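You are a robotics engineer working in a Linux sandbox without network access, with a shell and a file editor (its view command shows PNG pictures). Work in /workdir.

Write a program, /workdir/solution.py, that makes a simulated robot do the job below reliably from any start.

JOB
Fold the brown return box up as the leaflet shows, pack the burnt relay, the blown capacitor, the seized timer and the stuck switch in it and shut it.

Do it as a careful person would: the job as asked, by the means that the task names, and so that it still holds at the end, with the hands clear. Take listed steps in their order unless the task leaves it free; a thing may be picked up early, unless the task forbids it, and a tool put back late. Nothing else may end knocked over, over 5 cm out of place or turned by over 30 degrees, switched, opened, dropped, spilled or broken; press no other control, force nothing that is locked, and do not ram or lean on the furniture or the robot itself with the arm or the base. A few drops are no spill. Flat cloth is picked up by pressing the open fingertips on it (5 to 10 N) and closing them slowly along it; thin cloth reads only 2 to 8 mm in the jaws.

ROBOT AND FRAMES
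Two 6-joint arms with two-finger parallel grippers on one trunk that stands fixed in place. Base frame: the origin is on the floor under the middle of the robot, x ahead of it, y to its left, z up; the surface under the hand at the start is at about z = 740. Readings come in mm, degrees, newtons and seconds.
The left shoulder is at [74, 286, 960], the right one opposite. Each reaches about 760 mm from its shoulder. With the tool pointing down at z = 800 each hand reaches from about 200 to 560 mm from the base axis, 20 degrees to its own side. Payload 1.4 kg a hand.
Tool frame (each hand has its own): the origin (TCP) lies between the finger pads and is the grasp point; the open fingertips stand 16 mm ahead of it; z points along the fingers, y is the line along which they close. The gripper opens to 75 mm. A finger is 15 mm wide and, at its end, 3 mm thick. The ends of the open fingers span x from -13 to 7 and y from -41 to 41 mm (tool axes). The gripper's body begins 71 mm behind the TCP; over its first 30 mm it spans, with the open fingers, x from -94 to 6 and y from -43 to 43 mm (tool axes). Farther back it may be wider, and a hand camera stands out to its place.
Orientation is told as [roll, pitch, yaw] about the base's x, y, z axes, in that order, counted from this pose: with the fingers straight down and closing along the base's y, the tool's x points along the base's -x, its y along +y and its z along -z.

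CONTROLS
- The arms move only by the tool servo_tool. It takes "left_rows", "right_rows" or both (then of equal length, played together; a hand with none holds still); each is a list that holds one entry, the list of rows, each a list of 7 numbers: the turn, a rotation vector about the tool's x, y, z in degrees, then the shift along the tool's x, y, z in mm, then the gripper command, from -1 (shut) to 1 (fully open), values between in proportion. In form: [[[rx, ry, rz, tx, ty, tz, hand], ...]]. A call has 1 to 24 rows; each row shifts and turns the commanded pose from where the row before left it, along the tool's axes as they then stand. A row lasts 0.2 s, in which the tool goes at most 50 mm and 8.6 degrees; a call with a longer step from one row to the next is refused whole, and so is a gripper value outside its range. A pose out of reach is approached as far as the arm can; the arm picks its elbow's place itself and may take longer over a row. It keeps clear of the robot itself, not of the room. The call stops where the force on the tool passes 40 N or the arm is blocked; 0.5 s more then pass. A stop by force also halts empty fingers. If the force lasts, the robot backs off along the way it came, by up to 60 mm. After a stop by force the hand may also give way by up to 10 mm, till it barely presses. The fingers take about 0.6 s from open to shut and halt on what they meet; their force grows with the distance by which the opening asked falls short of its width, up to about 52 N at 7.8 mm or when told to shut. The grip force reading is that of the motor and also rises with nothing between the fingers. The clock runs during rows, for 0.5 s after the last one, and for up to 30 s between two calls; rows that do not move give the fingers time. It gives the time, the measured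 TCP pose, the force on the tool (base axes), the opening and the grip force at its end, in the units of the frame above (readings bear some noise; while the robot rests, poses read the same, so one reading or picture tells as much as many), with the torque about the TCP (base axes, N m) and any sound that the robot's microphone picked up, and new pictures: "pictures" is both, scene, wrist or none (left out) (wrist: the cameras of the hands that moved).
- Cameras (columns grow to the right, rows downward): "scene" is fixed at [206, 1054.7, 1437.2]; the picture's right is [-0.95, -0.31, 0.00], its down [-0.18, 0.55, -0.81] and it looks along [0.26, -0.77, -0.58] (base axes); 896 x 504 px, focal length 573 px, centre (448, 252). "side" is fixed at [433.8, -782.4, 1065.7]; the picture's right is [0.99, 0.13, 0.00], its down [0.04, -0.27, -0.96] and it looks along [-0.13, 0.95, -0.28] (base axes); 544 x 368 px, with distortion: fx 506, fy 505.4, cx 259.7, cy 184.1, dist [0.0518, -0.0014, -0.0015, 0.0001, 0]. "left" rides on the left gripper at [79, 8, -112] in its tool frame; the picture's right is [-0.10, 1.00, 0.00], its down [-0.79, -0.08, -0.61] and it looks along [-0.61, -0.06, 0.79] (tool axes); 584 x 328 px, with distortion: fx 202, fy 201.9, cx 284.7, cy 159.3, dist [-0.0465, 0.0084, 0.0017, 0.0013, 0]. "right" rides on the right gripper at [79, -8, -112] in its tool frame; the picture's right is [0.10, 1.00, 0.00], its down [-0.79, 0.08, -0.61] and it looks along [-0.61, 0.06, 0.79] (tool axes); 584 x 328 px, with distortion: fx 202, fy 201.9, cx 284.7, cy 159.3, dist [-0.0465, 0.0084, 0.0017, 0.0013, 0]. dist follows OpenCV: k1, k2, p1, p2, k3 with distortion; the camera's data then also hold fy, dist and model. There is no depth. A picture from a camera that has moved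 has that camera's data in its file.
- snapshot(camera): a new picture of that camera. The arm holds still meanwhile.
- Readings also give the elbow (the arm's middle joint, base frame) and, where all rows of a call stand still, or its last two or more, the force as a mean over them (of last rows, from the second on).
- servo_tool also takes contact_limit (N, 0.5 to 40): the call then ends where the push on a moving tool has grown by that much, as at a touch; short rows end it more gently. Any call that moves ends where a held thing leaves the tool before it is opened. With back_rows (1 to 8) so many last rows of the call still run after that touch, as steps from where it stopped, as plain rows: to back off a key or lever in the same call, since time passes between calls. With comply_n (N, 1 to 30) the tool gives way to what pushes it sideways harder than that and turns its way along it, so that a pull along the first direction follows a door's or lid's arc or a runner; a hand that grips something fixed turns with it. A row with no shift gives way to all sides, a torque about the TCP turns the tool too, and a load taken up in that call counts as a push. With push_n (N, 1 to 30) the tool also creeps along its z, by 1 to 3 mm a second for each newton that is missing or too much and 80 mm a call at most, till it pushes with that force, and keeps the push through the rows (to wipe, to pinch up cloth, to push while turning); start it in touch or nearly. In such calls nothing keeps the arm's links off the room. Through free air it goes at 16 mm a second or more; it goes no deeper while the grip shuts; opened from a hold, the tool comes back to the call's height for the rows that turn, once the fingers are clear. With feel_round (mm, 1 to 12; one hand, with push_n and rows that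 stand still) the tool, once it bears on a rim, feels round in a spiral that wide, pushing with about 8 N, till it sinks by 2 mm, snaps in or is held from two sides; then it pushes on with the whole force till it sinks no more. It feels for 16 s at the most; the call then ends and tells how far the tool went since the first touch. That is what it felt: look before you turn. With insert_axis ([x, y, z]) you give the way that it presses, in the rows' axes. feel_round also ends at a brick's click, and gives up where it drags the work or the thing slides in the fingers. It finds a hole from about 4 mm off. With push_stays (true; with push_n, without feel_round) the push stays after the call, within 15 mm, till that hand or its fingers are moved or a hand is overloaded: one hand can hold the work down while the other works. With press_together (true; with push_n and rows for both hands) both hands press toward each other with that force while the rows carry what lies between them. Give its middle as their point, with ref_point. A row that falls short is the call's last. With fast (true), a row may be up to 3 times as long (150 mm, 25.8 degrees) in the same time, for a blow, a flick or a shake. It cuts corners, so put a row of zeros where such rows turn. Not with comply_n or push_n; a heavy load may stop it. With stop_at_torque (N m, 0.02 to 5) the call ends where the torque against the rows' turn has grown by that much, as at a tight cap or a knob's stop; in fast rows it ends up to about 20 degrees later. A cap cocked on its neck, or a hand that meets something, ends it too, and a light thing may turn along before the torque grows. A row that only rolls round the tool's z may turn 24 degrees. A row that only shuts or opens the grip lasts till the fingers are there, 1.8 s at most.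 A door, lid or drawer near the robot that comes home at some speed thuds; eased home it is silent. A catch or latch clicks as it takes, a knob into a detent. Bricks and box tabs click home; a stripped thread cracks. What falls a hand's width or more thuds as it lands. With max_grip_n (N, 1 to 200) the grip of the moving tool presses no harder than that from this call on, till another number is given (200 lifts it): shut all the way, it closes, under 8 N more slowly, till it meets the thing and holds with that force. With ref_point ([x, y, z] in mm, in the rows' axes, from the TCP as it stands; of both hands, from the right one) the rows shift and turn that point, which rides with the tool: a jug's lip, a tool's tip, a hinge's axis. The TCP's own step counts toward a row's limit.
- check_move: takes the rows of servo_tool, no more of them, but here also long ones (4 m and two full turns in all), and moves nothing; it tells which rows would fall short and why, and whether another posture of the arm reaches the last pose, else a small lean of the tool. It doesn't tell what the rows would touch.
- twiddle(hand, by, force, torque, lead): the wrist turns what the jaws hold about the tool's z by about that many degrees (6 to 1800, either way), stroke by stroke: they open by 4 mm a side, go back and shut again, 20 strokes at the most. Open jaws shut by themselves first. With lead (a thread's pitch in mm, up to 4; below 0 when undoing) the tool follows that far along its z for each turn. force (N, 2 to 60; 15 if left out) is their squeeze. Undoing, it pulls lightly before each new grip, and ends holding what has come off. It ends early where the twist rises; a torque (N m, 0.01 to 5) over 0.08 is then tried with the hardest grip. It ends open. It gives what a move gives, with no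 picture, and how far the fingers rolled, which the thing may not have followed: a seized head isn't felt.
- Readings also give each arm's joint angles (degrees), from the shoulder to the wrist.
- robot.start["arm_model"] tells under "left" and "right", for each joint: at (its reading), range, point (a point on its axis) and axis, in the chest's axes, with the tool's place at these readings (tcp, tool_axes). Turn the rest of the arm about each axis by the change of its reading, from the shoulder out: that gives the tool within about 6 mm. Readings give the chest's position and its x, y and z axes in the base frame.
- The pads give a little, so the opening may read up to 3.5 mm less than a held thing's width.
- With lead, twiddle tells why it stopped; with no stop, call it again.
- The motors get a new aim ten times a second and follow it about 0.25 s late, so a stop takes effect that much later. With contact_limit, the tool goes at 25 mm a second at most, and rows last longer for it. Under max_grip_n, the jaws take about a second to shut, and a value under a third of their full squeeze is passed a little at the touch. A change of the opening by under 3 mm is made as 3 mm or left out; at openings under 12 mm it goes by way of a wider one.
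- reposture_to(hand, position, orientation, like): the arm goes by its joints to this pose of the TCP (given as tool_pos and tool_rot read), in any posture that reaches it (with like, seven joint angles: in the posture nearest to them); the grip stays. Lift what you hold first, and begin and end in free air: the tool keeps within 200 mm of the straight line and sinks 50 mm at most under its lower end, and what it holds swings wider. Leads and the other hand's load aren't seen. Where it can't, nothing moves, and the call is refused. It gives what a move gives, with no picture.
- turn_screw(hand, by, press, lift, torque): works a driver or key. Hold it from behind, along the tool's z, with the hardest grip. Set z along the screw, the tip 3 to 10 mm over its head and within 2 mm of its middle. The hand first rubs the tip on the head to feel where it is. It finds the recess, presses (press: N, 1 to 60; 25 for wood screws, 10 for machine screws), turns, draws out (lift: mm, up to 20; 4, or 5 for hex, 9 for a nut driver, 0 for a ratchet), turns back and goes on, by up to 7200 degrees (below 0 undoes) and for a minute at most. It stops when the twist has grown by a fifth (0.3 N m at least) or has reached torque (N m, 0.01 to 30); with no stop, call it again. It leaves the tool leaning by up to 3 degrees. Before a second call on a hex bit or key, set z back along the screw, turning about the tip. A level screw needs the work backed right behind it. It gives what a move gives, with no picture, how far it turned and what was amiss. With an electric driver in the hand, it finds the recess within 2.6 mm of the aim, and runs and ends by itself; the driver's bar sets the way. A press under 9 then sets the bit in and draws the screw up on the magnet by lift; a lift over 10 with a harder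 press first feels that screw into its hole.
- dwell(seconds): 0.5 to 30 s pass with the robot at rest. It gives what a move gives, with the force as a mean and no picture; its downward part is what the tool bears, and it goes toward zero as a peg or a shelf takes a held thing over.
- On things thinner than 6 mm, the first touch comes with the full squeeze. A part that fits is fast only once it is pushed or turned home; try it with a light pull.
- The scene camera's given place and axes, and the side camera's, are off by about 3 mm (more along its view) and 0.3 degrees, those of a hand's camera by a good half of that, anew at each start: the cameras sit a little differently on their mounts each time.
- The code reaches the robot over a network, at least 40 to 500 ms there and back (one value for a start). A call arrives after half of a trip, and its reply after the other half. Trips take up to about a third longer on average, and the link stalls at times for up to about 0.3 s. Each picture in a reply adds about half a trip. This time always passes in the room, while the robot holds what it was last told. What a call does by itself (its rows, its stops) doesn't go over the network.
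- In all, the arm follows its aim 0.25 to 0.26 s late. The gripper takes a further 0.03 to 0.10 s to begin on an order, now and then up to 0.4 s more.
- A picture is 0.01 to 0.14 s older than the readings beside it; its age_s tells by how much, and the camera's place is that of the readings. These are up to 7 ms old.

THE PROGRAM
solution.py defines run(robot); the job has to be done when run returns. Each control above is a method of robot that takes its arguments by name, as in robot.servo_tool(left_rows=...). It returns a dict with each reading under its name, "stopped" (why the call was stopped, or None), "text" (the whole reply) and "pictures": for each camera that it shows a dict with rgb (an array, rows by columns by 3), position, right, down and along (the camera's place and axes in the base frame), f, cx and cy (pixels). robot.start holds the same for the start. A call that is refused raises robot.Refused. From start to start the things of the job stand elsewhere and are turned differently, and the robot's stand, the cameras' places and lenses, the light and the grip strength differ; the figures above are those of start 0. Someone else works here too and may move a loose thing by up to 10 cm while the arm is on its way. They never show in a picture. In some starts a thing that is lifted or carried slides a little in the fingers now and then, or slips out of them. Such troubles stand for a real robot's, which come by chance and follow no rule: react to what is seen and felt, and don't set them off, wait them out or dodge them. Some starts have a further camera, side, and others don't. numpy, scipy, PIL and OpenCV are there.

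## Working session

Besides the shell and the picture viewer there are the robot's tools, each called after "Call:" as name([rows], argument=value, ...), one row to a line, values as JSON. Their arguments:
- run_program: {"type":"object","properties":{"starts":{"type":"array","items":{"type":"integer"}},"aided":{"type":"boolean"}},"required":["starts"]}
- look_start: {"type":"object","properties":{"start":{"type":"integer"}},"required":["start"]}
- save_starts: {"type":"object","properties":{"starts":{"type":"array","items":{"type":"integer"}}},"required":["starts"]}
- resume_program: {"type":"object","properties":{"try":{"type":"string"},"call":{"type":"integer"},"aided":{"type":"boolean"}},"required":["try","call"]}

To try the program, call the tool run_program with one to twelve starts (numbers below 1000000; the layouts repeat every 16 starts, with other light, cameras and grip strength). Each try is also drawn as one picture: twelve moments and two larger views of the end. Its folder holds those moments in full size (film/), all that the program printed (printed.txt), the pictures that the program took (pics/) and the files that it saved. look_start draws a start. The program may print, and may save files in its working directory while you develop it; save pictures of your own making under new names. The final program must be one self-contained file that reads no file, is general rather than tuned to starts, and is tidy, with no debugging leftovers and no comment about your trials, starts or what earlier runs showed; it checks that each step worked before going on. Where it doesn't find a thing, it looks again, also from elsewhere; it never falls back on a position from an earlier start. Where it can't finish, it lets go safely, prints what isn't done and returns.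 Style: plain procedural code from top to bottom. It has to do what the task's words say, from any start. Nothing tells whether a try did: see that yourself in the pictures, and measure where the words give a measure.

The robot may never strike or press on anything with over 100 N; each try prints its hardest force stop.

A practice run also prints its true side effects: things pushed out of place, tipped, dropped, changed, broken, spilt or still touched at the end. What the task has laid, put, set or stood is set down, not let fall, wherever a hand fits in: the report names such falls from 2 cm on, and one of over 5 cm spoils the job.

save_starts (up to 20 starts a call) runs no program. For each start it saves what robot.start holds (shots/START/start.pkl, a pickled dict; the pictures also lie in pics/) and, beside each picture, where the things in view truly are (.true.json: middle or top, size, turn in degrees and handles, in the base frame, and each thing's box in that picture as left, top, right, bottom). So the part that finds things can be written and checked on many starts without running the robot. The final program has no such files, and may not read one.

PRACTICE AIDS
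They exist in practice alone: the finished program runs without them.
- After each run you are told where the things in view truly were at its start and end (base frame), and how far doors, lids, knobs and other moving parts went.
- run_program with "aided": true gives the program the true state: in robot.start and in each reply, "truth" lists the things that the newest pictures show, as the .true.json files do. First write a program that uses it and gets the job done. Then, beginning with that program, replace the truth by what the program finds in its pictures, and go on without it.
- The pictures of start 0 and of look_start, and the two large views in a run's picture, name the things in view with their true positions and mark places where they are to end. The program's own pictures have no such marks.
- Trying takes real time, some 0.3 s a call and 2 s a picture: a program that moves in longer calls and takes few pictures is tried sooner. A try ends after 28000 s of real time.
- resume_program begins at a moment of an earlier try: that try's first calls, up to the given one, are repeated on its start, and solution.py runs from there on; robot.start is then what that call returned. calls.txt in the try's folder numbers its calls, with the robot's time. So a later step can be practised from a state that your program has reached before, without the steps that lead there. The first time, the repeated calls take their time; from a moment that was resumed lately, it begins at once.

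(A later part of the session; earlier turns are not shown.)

Call:
run_program(starts=[193,200,202,204,205,206,208,211,212,217,219,223], aided=true)

```text
start 193: the program ran to its end; ended at 1001 s after 486 calls; force stops 0; side effects: none; picture: runs/073_start193/film.png
truly, at the start (base frame, mm): brown return box middle [501.0, 103.0, 741.0], turned 3.0 degrees; burnt relay middle [472.0, -161.0, 750.0], turned 86.0 degrees; brown return box inside top [501.0, 104.0, 743.0], turned 3.0 degrees; blown capacitor middle [412.0, -331.0, 750.0], turned -109.0 degrees; seized timer middle [698.0, -195.0, 751.0], turned 71.0 degrees; stuck switch middle [430.0, -251.0, 750.0], turned 54.0 degrees; brown return box left side middle [385.0, 97.0, 741.0], turned to 0.0 degrees (shut 90.0, open 0.0); brown return box left front ear middle [390.0, -10.0, 741.0], turned to -0.0 degrees (shut 90.0, open 0.0); brown return box left back ear middle [381.0, 203.0, 741.0], turned to 0.0 degrees (shut 90.0, open 0.0); brown return box inner wall middle [509.0, -59.0, 741.0], turned to 0.0 degrees (shut 90.0, open 0.0); brown return box front wall middle [506.0, -3.0, 741.0], turned to -0.0 degrees (shut 90.0, open 0.0); brown return box wall top middle [507.0, -31.0, 741.0], turned to -0.0 degrees (shut 90.0, open 0.0); brown return box left lid wing middle [386.0, 308.0, 741.0], turned to 0.0 degrees (shut 90.0, open 0.0); brown return box back wall middle [496.0, 209.0, 741.0], turned to -0.0 degrees (shut 90.0, open 0.0); brown return box lid middle [492.0, 310.0, 741.0], turned to 0.0 degrees (shut 90.0, open 0.0); brown return box right side middle [617.0, 108.0, 741.0], turned to 0.0 degrees (shut 90.0, open 0.0)
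truly, at the end (base frame, mm): brown return box middle [391.0, -177.0, 741.0], turned 0.0 degrees; burnt relay middle [348.0, -144.0, 753.0], turned 0.0 degrees; brown return box inside top [391.0, -176.0, 743.0], turned 0.0 degrees; blown capacitor middle [424.0, -202.0, 753.0], turned 0.0 degrees; seized timer middle [428.0, -143.0, 754.0], turned 91.0 degrees; stuck switch middle [357.0, -202.0, 753.0], turned 1.0 degrees; brown return box left front ear middle [329.0, -256.0, 766.0], turned to 89.6 degrees (shut 90.0, open 0.0); brown return box wall top middle [391.0, -256.0, 791.0], turned to 87.8 degrees (shut 90.0, open 0.0); brown return box front wall middle [391.0, -259.0, 766.0], turned to 89.4 degrees (shut 90.0, open 0.0); brown return box inner wall middle [391.0, -252.0, 767.0], turned to 91.3 degrees (shut 90.0, open 0.0); brown return box lid flap middle [391.0, -247.0, 764.0], turned to 84.8 degrees (shut 90.0, open 0.0); brown return box left side middle [300.0, -177.0, 766.0], turned to 90.9 degrees (shut 90.0, open 0.0); brown return box left lid wing middle [305.0, -173.0, 768.0], turned to 93.6 degrees (shut 90.0, open 0.0); brown return box right front ear middle [453.0, -256.0, 766.0], turned to 89.6 degrees (shut 90.0, open 0.0); brown return box lid middle [391.0, -170.0, 787.0], turned to 94.9 degrees (shut 90.0, open 0.0); brown return box left back ear middle [327.0, -99.0, 766.0], turned to 89.5 degrees (shut 90.0, open 0.0)
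truly, parts that move: brown return box left side turns from 90 (shut) to 0 (open) degrees: 0 at the start, 0 to 160.8 on the way, 90.9 at the end; brown return box left front ear turns from 90 (shut) to 0 (open) degrees: -0 at the start, -77.8 to 171.3 on the way, 89.6 at the end; brown return box left back ear turns from 90 (shut) to 0 (open) degrees: 0 at the start, -77.8 to 172 on the way, 89.5 at the end; brown return box inner wall turns from 90 (shut) to 0 (open) degrees: 0 at the start, -0.1 to 110.6 on the way, 91.3 at the end; brown return box front wall turns from 90 (shut) to 0 (open) degrees: -0 at the start, -3.2 to 90.6 on the way, 89.4 at the end; brown return box wall top turns from 90 (shut) to 0 (open) degrees: -0 at the start, -0.1 to 98.2 on the way, 87.8 at the end; brown return box left lid wing turns from 90 (shut) to 0 (open) degrees: 0 at the start, 0 to 172 on the way, 93.6 at the end; brown return box back wall turns from 90 (shut) to 0 (open) degrees: -0 at the start, -0 to 90.5 on the way, 87.6 at the end
The box is folded, packed and shut.
0:0/0s 1:0/238s 2:108/37s 3:124/21s 4:135/52s 5:164/53s 6:193/38s 7:208/34s 8:223/36s 9:238/35s 10:253/97s 11:300/16s 12:310/49s 13:337/51s 14:364/45s 15:386/21s 16:396/95s 17:449/77s  real 3344

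start 200: the program ran to its end; ended at 1016 s after 457 calls; force stops 0; side effects: none; picture: runs/073_start200/film.png
truly, at the start (base frame, mm): brown return box middle [312.0, 97.0, 741.0], turned -94.0 degrees; burnt relay middle [457.0, -112.0, 750.0], turned 40.0 degrees; brown return box inside top [314.0, 97.0, 743.0], turned -94.0 degrees; blown capacitor middle [372.0, -146.0, 750.0], turned 150.0 degrees; seized timer middle [378.0, -219.0, 751.0], turned -89.0 degrees; stuck switch middle [259.0, -134.0, 750.0], turned 139.0 degrees; brown return box front wall middle [206.0, 106.0, 741.0], turned to -0.0 degrees (shut 90.0, open 0.0); brown return box right side middle [303.0, -18.0, 741.0], turned to 0.0 degrees (shut 90.0, open 0.0); brown return box right front ear middle [196.0, -10.0, 741.0], turned to -0.0 degrees (shut 90.0, open 0.0); brown return box wall top middle [178.0, 108.0, 741.0], turned to -0.0 degrees (shut 90.0, open 0.0); brown return box inner wall middle [151.0, 110.0, 741.0], turned to -0.0 degrees (shut 90.0, open 0.0); brown return box back wall middle [418.0, 89.0, 741.0], turned to -0.0 degrees (shut 90.0, open 0.0); brown return box right back ear middle [409.0, -26.0, 741.0], turned to 0.0 degrees (shut 90.0, open 0.0); brown return box left side middle [321.0, 213.0, 741.0], turned to 0.0 degrees (shut 90.0, open 0.0); brown return box left front ear middle [214.0, 221.0, 741.0], turned to -0.0 degrees (shut 90.0, open 0.0); brown return box left back ear middle [426.0, 205.0, 741.0], turned to 0.0 degrees (shut 90.0, open 0.0)
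truly, at the end (base frame, mm): brown return box middle [393.0, -171.0, 741.0], turned -8.0 degrees; burnt relay middle [345.0, -196.0, 753.0], turned -9.0 degrees; brown return box inside top [393.0, -169.0, 743.0], turned -8.0 degrees; blown capacitor middle [359.0, -141.0, 753.0], turned 171.0 degrees; stuck switch middle [432.0, -208.0, 753.0], turned -8.0 degrees; brown return box left front ear middle [321.0, -241.0, 766.0], turned to 89.6 degrees (shut 90.0, open 0.0); brown return box wall top middle [383.0, -249.0, 791.0], turned to 89.2 degrees (shut 90.0, open 0.0); brown return box front wall middle [382.0, -252.0, 766.0], turned to 89.4 degrees (shut 90.0, open 0.0); brown return box inner wall middle [383.0, -245.0, 766.0], turned to 90.0 degrees (shut 90.0, open 0.0); brown return box lid flap middle [384.0, -241.0, 764.0], turned to 84.8 degrees (shut 90.0, open 0.0); brown return box left side middle [303.0, -159.0, 766.0], turned to 90.9 degrees (shut 90.0, open 0.0); brown return box left lid wing middle [309.0, -155.0, 768.0], turned to 93.8 degrees (shut 90.0, open 0.0); brown return box lid middle [394.0, -164.0, 787.0], turned to 94.9 degrees (shut 90.0, open 0.0); brown return box right lid wing middle [479.0, -178.0, 768.0], turned to 94.2 degrees (shut 90.0, open 0.0); brown return box right side middle [483.0, -183.0, 766.0], turned to 91.0 degrees (shut 90.0, open 0.0); brown return box left back ear middle [341.0, -85.0, 766.0], turned to 89.5 degrees (shut 90.0, open 0.0)
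truly, parts that move: brown return box front wall turns from 90 (shut) to 0 (open) degrees: -0 at the start, -0.1 to 90.6 on the way, 89.4 at the end; brown return box right side turns from 90 (shut) to 0 (open) degrees: 0 at the start, 0 to 161.4 on the way, 91 at the end; brown return box right front ear turns from 90 (shut) to 0 (open) degrees: -0 at the start, -78.9 to 172 on the way, 89.6 at the end; brown return box wall top turns from 90 (shut) to 0 (open) degrees: -0 at the start, -0.1 to 98.1 on the way, 89.2 at the end; brown return box inner wall turns from 90 (shut) to 0 (open) degrees: -0 at the start, -0 to 110.7 on the way, 90 at the end; brown return box back wall turns from 90 (shut) to 0 (open) degrees: -0 at the start, -0 to 90.5 on the way, 87.6 at the end; brown return box right back ear turns from 90 (shut) to 0 (open) degrees: 0 at the start, -78.9 to 169.6 on the way, 89.5 at the end; brown return box left side turns from 90 (shut) to 0 (open) degrees: 0 at the start, 0 to 161.6 on the way, 90.9 at the end
The box is folded, packed and shut.
0:0/0s 1:0/146s 2:56/24s 3:67/22s 4:78/57s 5:107/58s 6:136/39s 7:151/37s 8:166/36s 9:181/36s 10:196/110s 11:247/16s 12:256/53s 13:283/55s 14:309/48s 15:332/24s 16:342/173s 17:427/72s  real 3298

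start 202: the program ran to its end; ended at 1084 s after 459 calls; force stops 0; side effects: none; picture: runs/073_start202/film.png
truly, at the start (base frame, mm): brown return box middle [404.0, 145.0, 741.0], turned -76.0 degrees; burnt relay middle [551.0, -207.0, 750.0], turned -131.0 degrees; brown return box inside top [405.0, 145.0, 743.0], turned -76.0 degrees; blown capacitor middle [293.0, -161.0, 750.0], turned 160.0 degrees; seized timer middle [460.0, -104.0, 751.0], turned -51.0 degrees; stuck switch middle [608.0, -135.0, 750.0], turned 171.0 degrees; brown return box inner wall middle [247.0, 106.0, 741.0], turned to -0.0 degrees (shut 90.0, open 0.0); brown return box wall top middle [273.0, 113.0, 741.0], turned to -0.0 degrees (shut 90.0, open 0.0); brown return box front wall middle [300.0, 119.0, 741.0], turned to -0.0 degrees (shut 90.0, open 0.0); brown return box right front ear middle [327.0, 6.0, 741.0], turned to -0.0 degrees (shut 90.0, open 0.0); brown return box left front ear middle [272.0, 232.0, 741.0], turned to -0.0 degrees (shut 90.0, open 0.0); brown return box right side middle [431.0, 32.0, 741.0], turned to 0.0 degrees (shut 90.0, open 0.0); brown return box left side middle [376.0, 257.0, 741.0], turned to 0.0 degrees (shut 90.0, open 0.0); brown return box back wall middle [507.0, 170.0, 741.0], turned to -0.0 degrees (shut 90.0, open 0.0); brown return box right back ear middle [534.0, 57.0, 741.0], turned to 0.0 degrees (shut 90.0, open 0.0); brown return box left back ear middle [479.0, 282.0, 741.0], turned to 0.0 degrees (shut 90.0, open 0.0)
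truly, at the end (base frame, mm): brown return box middle [383.0, -180.0, 741.0], turned 2.0 degrees; burnt relay middle [334.0, -152.0, 753.0], turned -178.0 degrees; brown return box inside top [383.0, -178.0, 743.0], turned 2.0 degrees; blown capacitor middle [389.0, -152.0, 753.0], turned 94.0 degrees; seized timer middle [337.0, -209.0, 754.0], turned 4.0 degrees; stuck switch middle [409.0, -207.0, 753.0], turned -177.0 degrees; brown return box left front ear middle [324.0, -260.0, 765.0], turned to 89.6 degrees (shut 90.0, open 0.0); brown return box wall top middle [386.0, -258.0, 790.0], turned to 90.7 degrees (shut 90.0, open 0.0); brown return box front wall middle [386.0, -261.0, 766.0], turned to 89.4 degrees (shut 90.0, open 0.0); brown return box inner wall middle [386.0, -254.0, 766.0], turned to 88.5 degrees (shut 90.0, open 0.0); brown return box left side middle [292.0, -183.0, 766.0], turned to 91.5 degrees (shut 90.0, open 0.0); brown return box right front ear middle [447.0, -256.0, 765.0], turned to 89.8 degrees (shut 90.0, open 0.0); brown return box left lid wing middle [294.0, -90.0, 858.0], turned to 94.3 degrees (shut 90.0, open 0.0); brown return box lid flap middle [380.0, -87.0, 943.0], turned to 53.1 degrees (shut 90.0, open 0.0); brown return box left back ear middle [317.0, -104.0, 765.0], turned to 90.7 degrees (shut 90.0, open 0.0); brown return box lid middle [379.0, -69.0, 855.0], turned to 42.1 degrees (shut 90.0, open 0.0)
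truly, parts that move: brown return box inner wall turns from 90 (shut) to 0 (open) degrees: -0 at the start, -0 to 108.6 on the way, 88.5 at the end; brown return box wall top turns from 90 (shut) to 0 (open) degrees: -0 at the start, -0 to 98.6 on the way, 90.7 at the end; brown return box front wall turns from 90 (shut) to 0 (open) degrees: -0 at the start, -2.2 to 90.9 on the way, 89.4 at the end; brown return box right front ear turns from 90 (shut) to 0 (open) degrees: -0 at the start, -76.9 to 172 on the way, 89.8 at the end; brown return box left front ear turns from 90 (shut) to 0 (open) degrees: -0 at the start, -78.9 to 172 on the way, 89.6 at the end; brown return box right side turns from 90 (shut) to 0 (open) degrees: 0 at the start, 0 to 160.6 on the way, 91.5 at the end; brown return box left side turns from 90 (shut) to 0 (open) degrees: 0 at the start, 0 to 161.9 on the way, 91.5 at the end; brown return box back wall turns from 90 (shut) to 0 (open) degrees: -0 at the start, -0 to 90.5 on the way, 49.6 at the end
Trouble when trying to shut the lid: the finger slid off the flap.
Trouble when trying to shut the lid: the box was lost from sight.
Trouble when trying to shut the lid: the right hand missed the side wall.
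Not done: shut the lid.
0:0/0s 1:0/165s 2:64/39s 3:80/23s 4:91/30s 5:106/59s 6:135/45s 7:153/38s 8:168/39s 9:183/60s 10:207/114s 11:257/17s 12:266/60s 13:296/55s 14:322/52s 15:346/24s 16:356/144s 17:424/113s FAILED  real 3466

start 204: the program ran to its end; ended at 1191 s after 490 calls; force stops 0; side effects: none; picture: runs/073_start204/film.png
truly, at the start (base frame, mm): brown return box middle [482.0, 32.0, 741.0], turned -162.0 degrees; burnt relay middle [267.0, -26.0, 750.0], turned 99.0 degrees; brown return box inside top [483.0, 31.0, 743.0], turned -162.0 degrees; blown capacitor middle [252.0, -307.0, 750.0], turned 177.0 degrees; seized timer middle [395.0, -328.0, 751.0], turned 80.0 degrees; stuck switch middle [311.0, -240.0, 750.0], turned 14.0 degrees; brown return box right side middle [372.0, -3.0, 741.0], turned to 0.0 degrees (shut 90.0, open 0.0); brown return box right front ear middle [339.0, 99.0, 741.0], turned to -0.0 degrees (shut 90.0, open 0.0); brown return box right back ear middle [404.0, -104.0, 741.0], turned to 0.0 degrees (shut 90.0, open 0.0); brown return box front wall middle [450.0, 134.0, 741.0], turned to -0.0 degrees (shut 90.0, open 0.0); brown return box wall top middle [441.0, 160.0, 741.0], turned to -0.0 degrees (shut 90.0, open 0.0); brown return box right lid wing middle [446.0, -200.0, 741.0], turned to 0.0 degrees (shut 90.0, open 0.0); brown return box inner wall middle [433.0, 186.0, 741.0], turned to 0.0 degrees (shut 90.0, open 0.0); brown return box back wall middle [515.0, -69.0, 741.0], turned to -0.0 degrees (shut 90.0, open 0.0); brown return box lid middle [546.0, -165.0, 741.0], turned to 0.0 degrees (shut 90.0, open 0.0); brown return box left side middle [593.0, 68.0, 741.0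], turned to 0.0 degrees (shut 90.0, open 0.0)
truly, at the end (base frame, mm): brown return box middle [389.0, -183.0, 741.0], turned 3.0 degrees; burnt relay middle [341.0, -158.0, 753.0], turned 0.0 degrees; brown return box inside top [389.0, -181.0, 743.0], turned 3.0 degrees; seized timer middle [431.0, -210.0, 754.0], turned -91.0 degrees; stuck switch middle [353.0, -219.0, 753.0], turned -1.0 degrees; brown return box left front ear middle [331.0, -264.0, 766.0], turned to 89.6 degrees (shut 90.0, open 0.0); brown return box wall top middle [393.0, -261.0, 791.0], turned to 90.2 degrees (shut 90.0, open 0.0); brown return box front wall middle [393.0, -264.0, 766.0], turned to 89.4 degrees (shut 90.0, open 0.0); brown return box inner wall middle [393.0, -257.0, 766.0], turned to 89.1 degrees (shut 90.0, open 0.0); brown return box left side middle [298.0, -187.0, 766.0], turned to 90.1 degrees (shut 90.0, open 0.0); brown return box lid flap middle [393.0, -253.0, 764.0], turned to 84.6 degrees (shut 90.0, open 0.0); brown return box left lid wing middle [303.0, -182.0, 768.0], turned to 94.5 degrees (shut 90.0, open 0.0); brown return box lid middle [389.0, -175.0, 787.0], turned to 94.9 degrees (shut 90.0, open 0.0); brown return box right front ear middle [455.0, -258.0, 765.0], turned to 89.6 degrees (shut 90.0, open 0.0); brown return box left back ear middle [321.0, -107.0, 766.0], turned to 89.4 degrees (shut 90.0, open 0.0); brown return box right lid wing middle [474.0, -174.0, 768.0], turned to 94.0 degrees (shut 90.0, open 0.0)
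truly, parts that move: brown return box right side turns from 90 (shut) to 0 (open) degrees: 0 at the start, 0 to 161.4 on the way, 91.2 at the end; brown return box right front ear turns from 90 (shut) to 0 (open) degrees: -0 at the start, -78.9 to 165.8 on the way, 89.6 at the end; brown return box right back ear turns from 90 (shut) to 0 (open) degrees: 0 at the start, -78.9 to 167 on the way, 89.5 at the end; brown return box front wall turns from 90 (shut) to 0 (open) degrees: -0 at the start, -0.1 to 90.6 on the way, 89.4 at the end; brown return box wall top turns from 90 (shut) to 0 (open) degrees: -0 at the start, -0.1 to 97.9 on the way, 90.2 at the end; brown return box right lid wing turns from 90 (shut) to 0 (open) degrees: 0 at the start, 0 to 172 on the way, 94 at the end; brown return box inner wall turns from 90 (shut) to 0 (open) degrees: 0 at the start, 0 to 111.1 on the way, 89.1 at the end; brown return box back wall turns from 90 (shut) to 0 (open) degrees: -0 at the start, -0 to 90.5 on the way, 87.6 at the end
Trouble when trying to bend the back wall: the box is out of reach.
The box is folded, packed and shut.
0:0/0s 1:0/267s 2:96/36s 3:112/25s 4:123/61s 5:152/65s 6:182/42s 7:197/40s 8:212/40s 9:228/38s 10:243/117s 11:294/32s 12:305/57s 13:332/61s 14:359/55s 15:383/27s 16:393/146s 17:462/73s  real 3773

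start 205: the program ran to its end; ended at 892 s after 438 calls; force stops 0; side effects: none; picture: runs/073_start205/film.png
truly, at the start (base frame, mm): brown return box middle [308.0, 142.0, 741.0], turned -97.0 degrees; burnt relay middle [357.0, -78.0, 750.0], turned -112.0 degrees; brown return box inside top [310.0, 142.0, 743.0], turned -97.0 degrees; blown capacitor middle [322.0, -308.0, 750.0], turned 19.0 degrees; seized timer middle [426.0, -158.0, 751.0], turned 77.0 degrees; stuck switch middle [455.0, -299.0, 750.0], turned 106.0 degrees; brown return box right side middle [293.0, 27.0, 741.0], turned to 0.0 degrees (shut 90.0, open 0.0); brown return box right front ear middle [187.0, 41.0, 741.0], turned to -0.0 degrees (shut 90.0, open 0.0); brown return box front wall middle [203.0, 156.0, 741.0], turned to -0.0 degrees (shut 90.0, open 0.0); brown return box wall top middle [175.0, 159.0, 741.0], turned to -0.0 degrees (shut 90.0, open 0.0); brown return box right back ear middle [398.0, 14.0, 741.0], turned to 0.0 degrees (shut 90.0, open 0.0); brown return box back wall middle [413.0, 129.0, 741.0], turned to -0.0 degrees (shut 90.0, open 0.0); brown return box inner wall middle [148.0, 163.0, 741.0], turned to -0.0 degrees (shut 90.0, open 0.0); brown return box left side middle [323.0, 258.0, 741.0], turned to 0.0 degrees (shut 90.0, open 0.0); brown return box left front ear middle [216.0, 271.0, 741.0], turned to -0.0 degrees (shut 90.0, open 0.0); brown return box left back ear middle [428.0, 244.0, 741.0], turned to 0.0 degrees (shut 90.0, open 0.0)
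truly, at the end (base frame, mm): brown return box middle [382.0, -192.0, 741.0], turned -8.0 degrees; burnt relay middle [345.0, -157.0, 753.0], turned 171.0 degrees; brown return box inside top [383.0, -191.0, 743.0], turned -8.0 degrees; blown capacitor middle [411.0, -228.0, 753.0], turned -10.0 degrees; seized timer middle [418.0, -170.0, 754.0], turned -10.0 degrees; stuck switch middle [340.0, -223.0, 753.0], turned -10.0 degrees; brown return box left front ear middle [310.0, -261.0, 765.0], turned to 89.6 degrees (shut 90.0, open 0.0); brown return box wall top middle [371.0, -270.0, 791.0], turned to 87.1 degrees (shut 90.0, open 0.0); brown return box front wall middle [371.0, -273.0, 766.0], turned to 89.4 degrees (shut 90.0, open 0.0); brown return box inner wall middle [372.0, -266.0, 767.0], turned to 92.2 degrees (shut 90.0, open 0.0); brown return box lid flap middle [372.0, -262.0, 764.0], turned to 84.6 degrees (shut 90.0, open 0.0); brown return box left side middle [293.0, -180.0, 766.0], turned to 91.4 degrees (shut 90.0, open 0.0); brown return box left lid wing middle [298.0, -176.0, 768.0], turned to 92.8 degrees (shut 90.0, open 0.0); brown return box right front ear middle [433.0, -279.0, 766.0], turned to 89.6 degrees (shut 90.0, open 0.0); brown return box lid middle [383.0, -185.0, 787.0], turned to 94.9 degrees (shut 90.0, open 0.0); brown return box right lid wing middle [468.0, -200.0, 768.0], turned to 92.8 degrees (shut 90.0, open 0.0)
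truly, parts that move: brown return box right side turns from 90 (shut) to 0 (open) degrees: 0 at the start, 0 to 161.4 on the way, 89.7 at the end; brown return box right front ear turns from 90 (shut) to 0 (open) degrees: -0 at the start, -78.9 to 172 on the way, 89.6 at the end; brown return box front wall turns from 90 (shut) to 0 (open) degrees: -0 at the start, -1.9 to 90.6 on the way, 89.4 at the end; brown return box wall top turns from 90 (shut) to 0 (open) degrees: -0 at the start, -0 to 98.4 on the way, 87.1 at the end; brown return box right back ear turns from 90 (shut) to 0 (open) degrees: 0 at the start, -78.9 to 172 on the way, 89.4 at the end; brown return box back wall turns from 90 (shut) to 0 (open) degrees: -0 at the start, -0 to 90.5 on the way, 87.6 at the end; brown return box inner wall turns from 90 (shut) to 0 (open) degrees: -0 at the start, -0 to 110.3 on the way, 92.2 at the end; brown return box left side turns from 90 (shut) to 0 (open) degrees: 0 at the start, 0 to 161 on the way, 91.4 at the end
The box is folded, packed and shut.
0:0/0s 1:0/143s 2:64/23s 3:75/22s 4:86/55s 5:115/53s 6:144/36s 7:159/34s 8:174/35s 9:189/35s 10:204/98s 11:254/16s 12:264/49s 13:291/58s 14:321/45s 15:343/26s 16:354/92s 17:407/64s  real 2988

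start 206: the program ran to its end; ended at 1190 s after 565 calls; force stops 0; side effects: none; picture: runs/073_start206/film.png
truly, at the start (base frame, mm): brown return box middle [396.0, 243.0, 741.0], turned -81.0 degrees; burnt relay middle [622.0, 31.0, 750.0], turned 99.0 degrees; brown return box inside top [398.0, 243.0, 743.0], turned -81.0 degrees; blown capacitor middle [410.0, 16.0, 750.0], turned -32.0 degrees; seized timer middle [524.0, 38.0, 751.0], turned 2.0 degrees; stuck switch middle [453.0, -51.0, 750.0], turned 3.0 degrees; brown return box right front ear middle [309.0, 111.0, 741.0], turned to -0.0 degrees (shut 90.0, open 0.0); brown return box front wall middle [292.0, 226.0, 741.0], turned to -0.0 degrees (shut 90.0, open 0.0); brown return box wall top middle [264.0, 221.0, 741.0], turned to -0.0 degrees (shut 90.0, open 0.0); brown return box inner wall middle [237.0, 217.0, 741.0], turned to 0.0 degrees (shut 90.0, open 0.0); brown return box left front ear middle [272.0, 340.0, 741.0], turned to -0.0 degrees (shut 90.0, open 0.0); brown return box right side middle [415.0, 128.0, 741.0], turned to 0.0 degrees (shut 90.0, open 0.0); brown return box left side middle [378.0, 358.0, 741.0], turned to 0.0 degrees (shut 90.0, open 0.0); brown return box back wall middle [501.0, 260.0, 741.0], turned to -0.0 degrees (shut 90.0, open 0.0); brown return box left back ear middle [482.0, 375.0, 741.0], turned to 0.0 degrees (shut 90.0, open 0.0); brown return box right back ear middle [520.0, 146.0, 741.0], turned to 0.0 degrees (shut 90.0, open 0.0)
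truly, at the end (base frame, mm): brown return box middle [388.0, -186.0, 741.0], turned -7.0 degrees; burnt relay middle [422.0, -218.0, 753.0], turned -6.0 degrees; brown return box inside top [389.0, -184.0, 743.0], turned -7.0 degrees; blown capacitor middle [350.0, -147.0, 753.0], turned -6.0 degrees; seized timer middle [344.0, -209.0, 754.0], turned -7.0 degrees; stuck switch middle [432.0, -158.0, 753.0], turned -7.0 degrees; brown return box left front ear middle [317.0, -256.0, 766.0], turned to 89.6 degrees (shut 90.0, open 0.0); brown return box wall top middle [378.0, -264.0, 791.0], turned to 87.6 degrees (shut 90.0, open 0.0); brown return box front wall middle [378.0, -267.0, 766.0], turned to 89.4 degrees (shut 90.0, open 0.0); brown return box inner wall middle [379.0, -260.0, 767.0], turned to 91.5 degrees (shut 90.0, open 0.0); brown return box left side middle [298.0, -174.0, 766.0], turned to 90.7 degrees (shut 90.0, open 0.0); brown return box right front ear middle [440.0, -272.0, 766.0], turned to 89.6 degrees (shut 90.0, open 0.0); brown return box left lid wing middle [313.0, -93.0, 854.0], turned to 92.5 degrees (shut 90.0, open 0.0); brown return box lid flap middle [399.0, -102.0, 949.0], turned to 4.3 degrees (shut 90.0, open 0.0); brown return box left back ear middle [335.0, -100.0, 766.0], turned to 89.5 degrees (shut 90.0, open 0.0); brown return box right side middle [479.0, -198.0, 766.0], turned to 89.8 degrees (shut 90.0, open 0.0)
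truly, parts that move: brown return box right front ear turns from 90 (shut) to 0 (open) degrees: -0 at the start, -78.9 to 172 on the way, 89.6 at the end; brown return box front wall turns from 90 (shut) to 0 (open) degrees: -0 at the start, -0 to 90.6 on the way, 89.4 at the end; brown return box wall top turns from 90 (shut) to 0 (open) degrees: -0 at the start, -0.1 to 97.7 on the way, 87.6 at the end; brown return box inner wall turns from 90 (shut) to 0 (open) degrees: 0 at the start, 0 to 110.4 on the way, 91.5 at the end; brown return box left front ear turns from 90 (shut) to 0 (open) degrees: -0 at the start, -78.9 to 172 on the way, 89.6 at the end; brown return box right side turns from 90 (shut) to 0 (open) degrees: 0 at the start, -0.1 to 161.5 on the way, 89.8 at the end; brown return box left side turns from 90 (shut) to 0 (open) degrees: 0 at the start, 0 to 161.6 on the way, 90.7 at the end; brown return box back wall turns from 90 (shut) to 0 (open) degrees: -0 at the start, -0 to 90.5 on the way, 85.5 at the end
Trouble when trying to fold in the left front ear: the left front ear does not stay in.
Trouble when trying to pack the parts: the box was lost from sight.
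Trouble when trying to shut the lid: the finger slid off the flap.
Trouble when trying to shut the lid: the lid does not stay shut.
Trouble when trying to shut the lid: the box has been moved.
Not done: shut the lid.
0:0/0s 1:0/179s 2:79/22s 3:90/21s 4:101/107s 5:158/51s 6:187/35s 7:202/75s 8:230/33s 9:245/32s 10:260/99s 11:310/14s 12:319/46s 13:345/47s 14:370/42s 15:392/20s 16:402/188s 17:496/164s FAILED  real 3934

start 208: the program ran to its end; ended at 1050 s after 503 calls; force stops 0; side effects: none; picture: runs/073_start208/film.png
truly, at the start (base frame, mm): brown return box middle [341.0, 112.0, 741.0], turned -86.0 degrees; burnt relay middle [310.0, -73.0, 750.0], turned 96.0 degrees; brown return box inside top [342.0, 112.0, 743.0], turned -86.0 degrees; blown capacitor middle [442.0, -248.0, 750.0], turned -79.0 degrees; seized timer middle [530.0, -114.0, 751.0], turned 115.0 degrees; stuck switch middle [207.0, -96.0, 750.0], turned -111.0 degrees; brown return box front wall middle [235.0, 105.0, 741.0], turned to -0.0 degrees (shut 90.0, open 0.0); brown return box wall top middle [207.0, 104.0, 741.0], turned to -0.0 degrees (shut 90.0, open 0.0); brown return box right side middle [348.0, -4.0, 741.0], turned to 0.0 degrees (shut 90.0, open 0.0); brown return box left side middle [333.0, 228.0, 741.0], turned to 0.0 degrees (shut 90.0, open 0.0); brown return box inner wall middle [179.0, 102.0, 741.0], turned to 0.0 degrees (shut 90.0, open 0.0); brown return box right front ear middle [241.0, -11.0, 741.0], turned to -0.0 degrees (shut 90.0, open 0.0); brown return box left front ear middle [226.0, 221.0, 741.0], turned to -0.0 degrees (shut 90.0, open 0.0); brown return box back wall middle [447.0, 119.0, 741.0], turned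 to -0.0 degrees (shut 90.0, open 0.0); brown return box right back ear middle [454.0, 3.0, 741.0], turned to 0.0 degrees (shut 90.0, open 0.0); brown return box left back ear middle [439.0, 234.0, 741.0], turned to 0.0 degrees (shut 90.0, open 0.0)
truly, at the end (base frame, mm): brown return box middle [394.0, -191.0, 741.0], turned 4.0 degrees; burnt relay middle [348.0, -165.0, 753.0], turned 8.0 degrees; brown return box inside top [394.0, -190.0, 743.0], turned 4.0 degrees; blown capacitor middle [434.0, -219.0, 753.0], turned 7.0 degrees; seized timer middle [429.0, -156.0, 754.0], turned 5.0 degrees; stuck switch middle [349.0, -228.0, 753.0], turned -173.0 degrees; brown return box left front ear middle [338.0, -274.0, 766.0], turned to 89.6 degrees (shut 90.0, open 0.0); brown return box wall top middle [400.0, -270.0, 790.0], turned to 91.8 degrees (shut 90.0, open 0.0); brown return box front wall middle [401.0, -273.0, 766.0], turned to 89.4 degrees (shut 90.0, open 0.0); brown return box left side middle [303.0, -198.0, 766.0], turned to 89.6 degrees (shut 90.0, open 0.0); brown return box inner wall middle [400.0, -266.0, 766.0], turned to 87.4 degrees (shut 90.0, open 0.0); brown return box left lid wing middle [309.0, -193.0, 768.0], turned to 94.9 degrees (shut 90.0, open 0.0); brown return box lid flap middle [400.0, -261.0, 764.0], turned to 85.4 degrees (shut 90.0, open 0.0); brown return box lid middle [394.0, -185.0, 787.0], turned to 94.4 degrees (shut 90.0, open 0.0); brown return box right front ear middle [462.0, -265.0, 765.0], turned to 89.6 degrees (shut 90.0, open 0.0); brown return box left back ear middle [325.0, -118.0, 766.0], turned to 89.5 degrees (shut 90.0, open 0.0)
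truly, parts that move: brown return box front wall turns from 90 (shut) to 0 (open) degrees: -0 at the start, -0.1 to 90.6 on the way, 89.4 at the end; brown return box wall top turns from 90 (shut) to 0 (open) degrees: -0 at the start, -0 to 98.4 on the way, 91.8 at the end; brown return box right side turns from 90 (shut) to 0 (open) degrees: 0 at the start, -0.2 to 161.9 on the way, 91.4 at the end; brown return box left side turns from 90 (shut) to 0 (open) degrees: 0 at the start, 0 to 162 on the way, 89.6 at the end; brown return box inner wall turns from 90 (shut) to 0 (open) degrees: 0 at the start, 0 to 111.6 on the way, 87.4 at the end; brown return box right front ear turns from 90 (shut) to 0 (open) degrees: -0 at the start, -78.9 to 172 on the way, 89.6 at the end; brown return box left front ear turns from 90 (shut) to 0 (open) degrees: -0 at the start, -78.9 to 167.4 on the way, 89.6 at the end; brown return box back wall turns from 90 (shut) to 0 (open) degrees: -0 at the start, -0 to 90.7 on the way, 88 at the end
Trouble when trying to raise the right side: the left hand was stopped on its way.
Trouble when trying to fold the front wall: the inner wall did not roll in.
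The box is folded, packed and shut.
0:0/0s 1:0/191s 2:87/22s 3:98/22s 4:109/55s 5:140/106s 6:193/36s 7:208/35s 8:223/35s 9:238/36s 10:253/156s 11:325/14s 12:334/50s 13:359/51s 14:385/48s 15:408/24s 16:418/99s 17:473/65s  real 3451

start 211: the program ran to its end; ended at 976 s after 466 calls; force stops 0; side effects: none; picture: runs/073_start211/film.png
truly, at the start (base frame, mm): brown return box middle [396.0, 269.0, 741.0], turned -72.0 degrees; burnt relay middle [429.0, -23.0, 750.0], turned 74.0 degrees; brown return box inside top [397.0, 269.0, 743.0], turned -72.0 degrees; blown capacitor middle [494.0, -51.0, 750.0], turned -79.0 degrees; seized timer middle [365.0, -216.0, 751.0], turned 179.0 degrees; stuck switch middle [517.0, 78.0, 750.0], turned -93.0 degrees; brown return box front wall middle [294.0, 236.0, 741.0], turned to -0.0 degrees (shut 90.0, open 0.0); brown return box wall top middle [268.0, 228.0, 741.0], turned to -0.0 degrees (shut 90.0, open 0.0); brown return box inner wall middle [242.0, 220.0, 741.0], turned to -0.0 degrees (shut 90.0, open 0.0); brown return box right front ear middle [328.0, 125.0, 741.0], turned to -0.0 degrees (shut 90.0, open 0.0); brown return box left front ear middle [258.0, 347.0, 741.0], turned to -0.0 degrees (shut 90.0, open 0.0); brown return box right side middle [431.0, 158.0, 741.0], turned to 0.0 degrees (shut 90.0, open 0.0); brown return box left side middle [360.0, 379.0, 741.0], turned to 0.0 degrees (shut 90.0, open 0.0); brown return box back wall middle [497.0, 301.0, 741.0], turned to -0.0 degrees (shut 90.0, open 0.0); brown return box right back ear middle [531.0, 190.0, 741.0], turned to 0.0 degrees (shut 90.0, open 0.0); brown return box left back ear middle [461.0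, 411.0, 741.0], turned to 0.0 degrees (shut 90.0, open 0.0)
truly, at the end (base frame, mm): brown return box middle [391.0, -170.0, 741.0], turned 7.0 degrees; burnt relay middle [383.0, -129.0, 753.0], turned 13.0 degrees; brown return box inside top [391.0, -168.0, 743.0], turned 7.0 degrees; blown capacitor middle [441.0, -130.0, 753.0], turned -175.0 degrees; seized timer middle [437.0, -192.0, 754.0], turned -83.0 degrees; stuck switch middle [356.0, -204.0, 753.0], turned -174.0 degrees; brown return box left front ear middle [339.0, -255.0, 766.0], turned to 89.6 degrees (shut 90.0, open 0.0); brown return box wall top middle [401.0, -248.0, 790.0], turned to 93.3 degrees (shut 90.0, open 0.0); brown return box front wall middle [401.0, -251.0, 766.0], turned to 89.4 degrees (shut 90.0, open 0.0); brown return box left side middle [300.0, -181.0, 766.0], turned to 89.7 degrees (shut 90.0, open 0.0); brown return box inner wall middle [400.0, -244.0, 766.0], turned to 85.8 degrees (shut 90.0, open 0.0); brown return box left lid wing middle [305.0, -176.0, 768.0], turned to 92.7 degrees (shut 90.0, open 0.0); brown return box lid flap middle [400.0, -240.0, 764.0], turned to 84.8 degrees (shut 90.0, open 0.0); brown return box lid middle [390.0, -163.0, 787.0], turned to 94.8 degrees (shut 90.0, open 0.0); brown return box right front ear middle [462.0, -240.0, 766.0], turned to 89.6 degrees (shut 90.0, open 0.0); brown return box left back ear middle [318.0, -100.0, 766.0], turned to 89.4 degrees (shut 90.0, open 0.0)
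truly, parts that move: brown return box front wall turns from 90 (shut) to 0 (open) degrees: -0 at the start, -0 to 90.9 on the way, 89.4 at the end; brown return box wall top turns from 90 (shut) to 0 (open) degrees: -0 at the start, -0.1 to 98.4 on the way, 93.3 at the end; brown return box inner wall turns from 90 (shut) to 0 (open) degrees: -0 at the start, -0 to 107.6 on the way, 85.8 at the end; brown return box right front ear turns from 90 (shut) to 0 (open) degrees: -0 at the start, -78.9 to 171.1 on the way, 89.6 at the end; brown return box left front ear turns from 90 (shut) to 0 (open) degrees: -0 at the start, -78.9 to 167.5 on the way, 89.6 at the end; brown return box right side turns from 90 (shut) to 0 (open) degrees: 0 at the start, -0.2 to 161.9 on the way, 90.4 at the end; brown return box left side turns from 90 (shut) to 0 (open) degrees: 0 at the start, 0 to 161.5 on the way, 89.7 at the end; brown return box back wall turns from 90 (shut) to 0 (open) degrees: -0 at the start, -0 to 90.5 on the way, 87.6 at the end
The box is folded, packed and shut.
0:0/0s 1:0/164s 2:69/36s 3:85/21s 4:96/81s 5:141/55s 6:170/40s 7:185/34s 8:200/38s 9:216/35s 10:231/102s 11:281/16s 12:290/47s 13:316/50s 14:342/47s 15:364/21s 16:374/102s 17:428/80s  real 3290

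start 212: the program ran to its end; ended at 1136 s after 526 calls; force stops 0; side effects: none; picture: runs/073_start212/film.png
truly, at the start (base frame, mm): brown return box middle [395.0, 129.0, 741.0], turned -90.0 degrees; burnt relay middle [224.0, -179.0, 750.0], turned 71.0 degrees; brown return box inside top [397.0, 129.0, 743.0], turned -90.0 degrees; blown capacitor middle [380.0, -103.0, 750.0], turned -75.0 degrees; seized timer middle [334.0, -288.0, 751.0], turned -14.0 degrees; stuck switch middle [219.0, -88.0, 750.0], turned -77.0 degrees; brown return box front wall middle [289.0, 128.0, 741.0], turned to -0.0 degrees (shut 90.0, open 0.0); brown return box wall top middle [261.0, 128.0, 741.0], turned to -0.0 degrees (shut 90.0, open 0.0); brown return box inner wall middle [233.0, 128.0, 741.0], turned to 0.0 degrees (shut 90.0, open 0.0); brown return box right front ear middle [289.0, 12.0, 741.0], turned to -0.0 degrees (shut 90.0, open 0.0); brown return box left front ear middle [287.0, 244.0, 741.0], turned to -0.0 degrees (shut 90.0, open 0.0); brown return box right side middle [396.0, 13.0, 741.0], turned to 0.0 degrees (shut 90.0, open 0.0); brown return box left side middle [394.0, 245.0, 741.0], turned to 0.0 degrees (shut 90.0, open 0.0); brown return box back wall middle [501.0, 130.0, 741.0], turned to -0.0 degrees (shut 90.0, open 0.0); brown return box right back ear middle [502.0, 14.0, 741.0], turned to 0.0 degrees (shut 90.0, open 0.0); brown return box left back ear middle [500.0, 246.0, 741.0], turned to 0.0 degrees (shut 90.0, open 0.0)
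truly, at the end (base frame, mm): brown return box middle [397.0, -160.0, 741.0], turned 7.0 degrees; burnt relay middle [359.0, -194.0, 753.0], turned 11.0 degrees; brown return box inside top [397.0, -159.0, 743.0], turned 7.0 degrees; blown capacitor middle [355.0, -135.0, 753.0], turned -169.0 degrees; seized timer middle [436.0, -184.0, 754.0], turned 10.0 degrees; stuck switch middle [441.0, -126.0, 753.0], turned 10.0 degrees; brown return box left front ear middle [345.0, -246.0, 766.0], turned to 89.6 degrees (shut 90.0, open 0.0); brown return box wall top middle [407.0, -238.0, 791.0], turned to 79.9 degrees (shut 90.0, open 0.0); brown return box front wall middle [407.0, -242.0, 766.0], turned to 89.5 degrees (shut 90.0, open 0.0); brown return box left side middle [306.0, -172.0, 766.0], turned to 89.6 degrees (shut 90.0, open 0.0); brown return box inner wall middle [406.0, -235.0, 768.0], turned to 99.2 degrees (shut 90.0, open 0.0); brown return box left lid wing middle [312.0, -167.0, 768.0], turned to 94.6 degrees (shut 90.0, open 0.0); brown return box lid flap middle [406.0, -230.0, 764.0], turned to 85.8 degrees (shut 90.0, open 0.0); brown return box lid middle [396.0, -154.0, 787.0], turned to 94.1 degrees (shut 90.0, open 0.0); brown return box right front ear middle [468.0, -231.0, 765.0], turned to 89.6 degrees (shut 90.0, open 0.0); brown return box left back ear middle [324.0, -90.0, 766.0], turned to 89.5 degrees (shut 90.0, open 0.0)
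truly, parts that move: brown return box front wall turns from 90 (shut) to 0 (open) degrees: -0 at the start, -0 to 90.7 on the way, 89.5 at the end; brown return box wall top turns from 90 (shut) to 0 (open) degrees: -0 at the start, -0 to 98.5 on the way, 79.9 at the end; brown return box inner wall turns from 90 (shut) to 0 (open) degrees: 0 at the start, 0 to 109.1 on the way, 99.2 at the end; brown return box right front ear turns from 90 (shut) to 0 (open) degrees: -0 at the start, -78.8 to 171.9 on the way, 89.6 at the end; brown return box left front ear turns from 90 (shut) to 0 (open) degrees: -0 at the start, -78.9 to 166 on the way, 89.6 at the end; brown return box right side turns from 90 (shut) to 0 (open) degrees: 0 at the start, 0 to 161.6 on the way, 91.5 at the end; brown return box left side turns from 90 (shut) to 0 (open) degrees: 0 at the start, 0 to 161.9 on the way, 89.6 at the end; brown return box back wall turns from 90 (shut) to 0 (open) degrees: -0 at the start, -0 to 90.5 on the way, 88.4 at the end
Trouble when trying to fold in the left front ear: the left front ear does not stay in.
The box is folded, packed and shut.
0:0/0s 1:0/214s 2:90/34s 3:106/22s 4:117/55s 5:146/117s 6:207/41s 7:224/78s 8:252/46s 9:269/54s 10:293/102s 11:342/17s 12:352/52s 13:378/52s 14:405/49s 15:429/24s 16:439/104s 17:494/69s  real 3701

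start 217: the program ran to its end; ended at 1040 s after 514 calls; force stops 2, the hardest at 40 N; side effects: none; picture: runs/073_start217/film.png
truly, at the start (base frame, mm): brown return box middle [347.0, 311.0, 741.0], turned -97.0 degrees; burnt relay middle [203.0, 123.0, 750.0], turned 79.0 degrees; brown return box inside top [349.0, 311.0, 743.0], turned -97.0 degrees; blown capacitor middle [440.0, -155.0, 750.0], turned -32.0 degrees; seized timer middle [348.0, 54.0, 751.0], turned 68.0 degrees; stuck switch middle [312.0, -46.0, 750.0], turned 175.0 degrees; brown return box left side middle [362.0, 426.0, 741.0], turned to 0.0 degrees (shut 90.0, open 0.0); brown return box front wall middle [242.0, 325.0, 741.0], turned to -0.0 degrees (shut 90.0, open 0.0); brown return box wall top middle [214.0, 329.0, 741.0], turned to -0.0 degrees (shut 90.0, open 0.0); brown return box left front ear middle [256.0, 440.0, 741.0], turned to -0.0 degrees (shut 90.0, open 0.0); brown return box back wall middle [452.0, 297.0, 741.0], turned to -0.0 degrees (shut 90.0, open 0.0); brown return box inner wall middle [187.0, 332.0, 741.0], turned to 0.0 degrees (shut 90.0, open 0.0); brown return box right side middle [332.0, 196.0, 741.0], turned to 0.0 degrees (shut 90.0, open 0.0); brown return box left back ear middle [467.0, 412.0, 741.0], turned to 0.0 degrees (shut 90.0, open 0.0); brown return box right front ear middle [225.0, 210.0, 741.0], turned to -0.0 degrees (shut 90.0, open 0.0); brown return box right back ear middle [437.0, 182.0, 741.0], turned to 0.0 degrees (shut 90.0, open 0.0)
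truly, at the end (base frame, mm): brown return box middle [404.0, -173.0, 741.0], turned -1.0 degrees; brown return box inside top [404.0, -171.0, 743.0], turned -1.0 degrees; blown capacitor middle [362.0, -201.0, 753.0], turned 0.0 degrees; seized timer middle [441.0, -139.0, 754.0], turned -89.0 degrees; stuck switch middle [362.0, -144.0, 753.0], turned 93.0 degrees; brown return box left front ear middle [340.0, -250.0, 766.0], turned to 89.6 degrees (shut 90.0, open 0.0); brown return box wall top middle [402.0, -251.0, 790.0], turned to 91.7 degrees (shut 90.0, open 0.0); brown return box front wall middle [402.0, -254.0, 766.0], turned to 89.4 degrees (shut 90.0, open 0.0); brown return box inner wall middle [402.0, -247.0, 766.0], turned to 87.4 degrees (shut 90.0, open 0.0); brown return box lid flap middle [403.0, -243.0, 764.0], turned to 85.8 degrees (shut 90.0, open 0.0); brown return box left side middle [312.0, -171.0, 766.0], turned to 89.6 degrees (shut 90.0, open 0.0); brown return box left lid wing middle [318.0, -167.0, 768.0], turned to 93.6 degrees (shut 90.0, open 0.0); brown return box lid middle [404.0, -166.0, 787.0], turned to 94.0 degrees (shut 90.0, open 0.0); brown return box left back ear middle [341.0, -93.0, 766.0], turned to 89.5 degrees (shut 90.0, open 0.0); brown return box right lid wing middle [490.0, -170.0, 768.0], turned to 93.5 degrees (shut 90.0, open 0.0); brown return box right side middle [495.0, -174.0, 766.0], turned to 91.3 degrees (shut 90.0, open 0.0)
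truly, parts that move: brown return box left side turns from 90 (shut) to 0 (open) degrees: 0 at the start, 0 to 157.9 on the way, 89.6 at the end; brown return box front wall turns from 90 (shut) to 0 (open) degrees: -0 at the start, -0 to 91.2 on the way, 89.4 at the end; brown return box wall top turns from 90 (shut) to 0 (open) degrees: -0 at the start, -0.1 to 98.3 on the way, 91.7 at the end; brown return box left front ear turns from 90 (shut) to 0 (open) degrees: -0 at the start, -69.1 to 132.5 on the way, 89.6 at the end; brown return box back wall turns from 90 (shut) to 0 (open) degrees: -0 at the start, -0 to 90.6 on the way, 88.4 at the end; brown return box inner wall turns from 90 (shut) to 0 (open) degrees: 0 at the start, 0 to 110.4 on the way, 87.4 at the end; brown return box right side turns from 90 (shut) to 0 (open) degrees: 0 at the start, -0.1 to 161.7 on the way, 91.3 at the end; brown return box left back ear turns from 90 (shut) to 0 (open) degrees: 0 at the start, -69.5 to 172 on the way, 89.5 at the end
Trouble when trying to fold in the right front ear: the right front ear does not stay in.
The box is folded, packed and shut.
0:0/0s 1:0/224s 2:101/24s 3:112/21s 4:123/50s 5:154/53s 6:184/81s 7:214/35s 8:229/36s 9:244/34s 10:259/117s 11:317/14s 12:327/50s 13:354/50s 14:380/44s 15:403/24s 16:413/110s 17:484/63s  real 3471

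start 219: the program ran to its end; ended at 1094 s after 493 calls; force stops 0; side effects: none; picture: runs/073_start219/film.png
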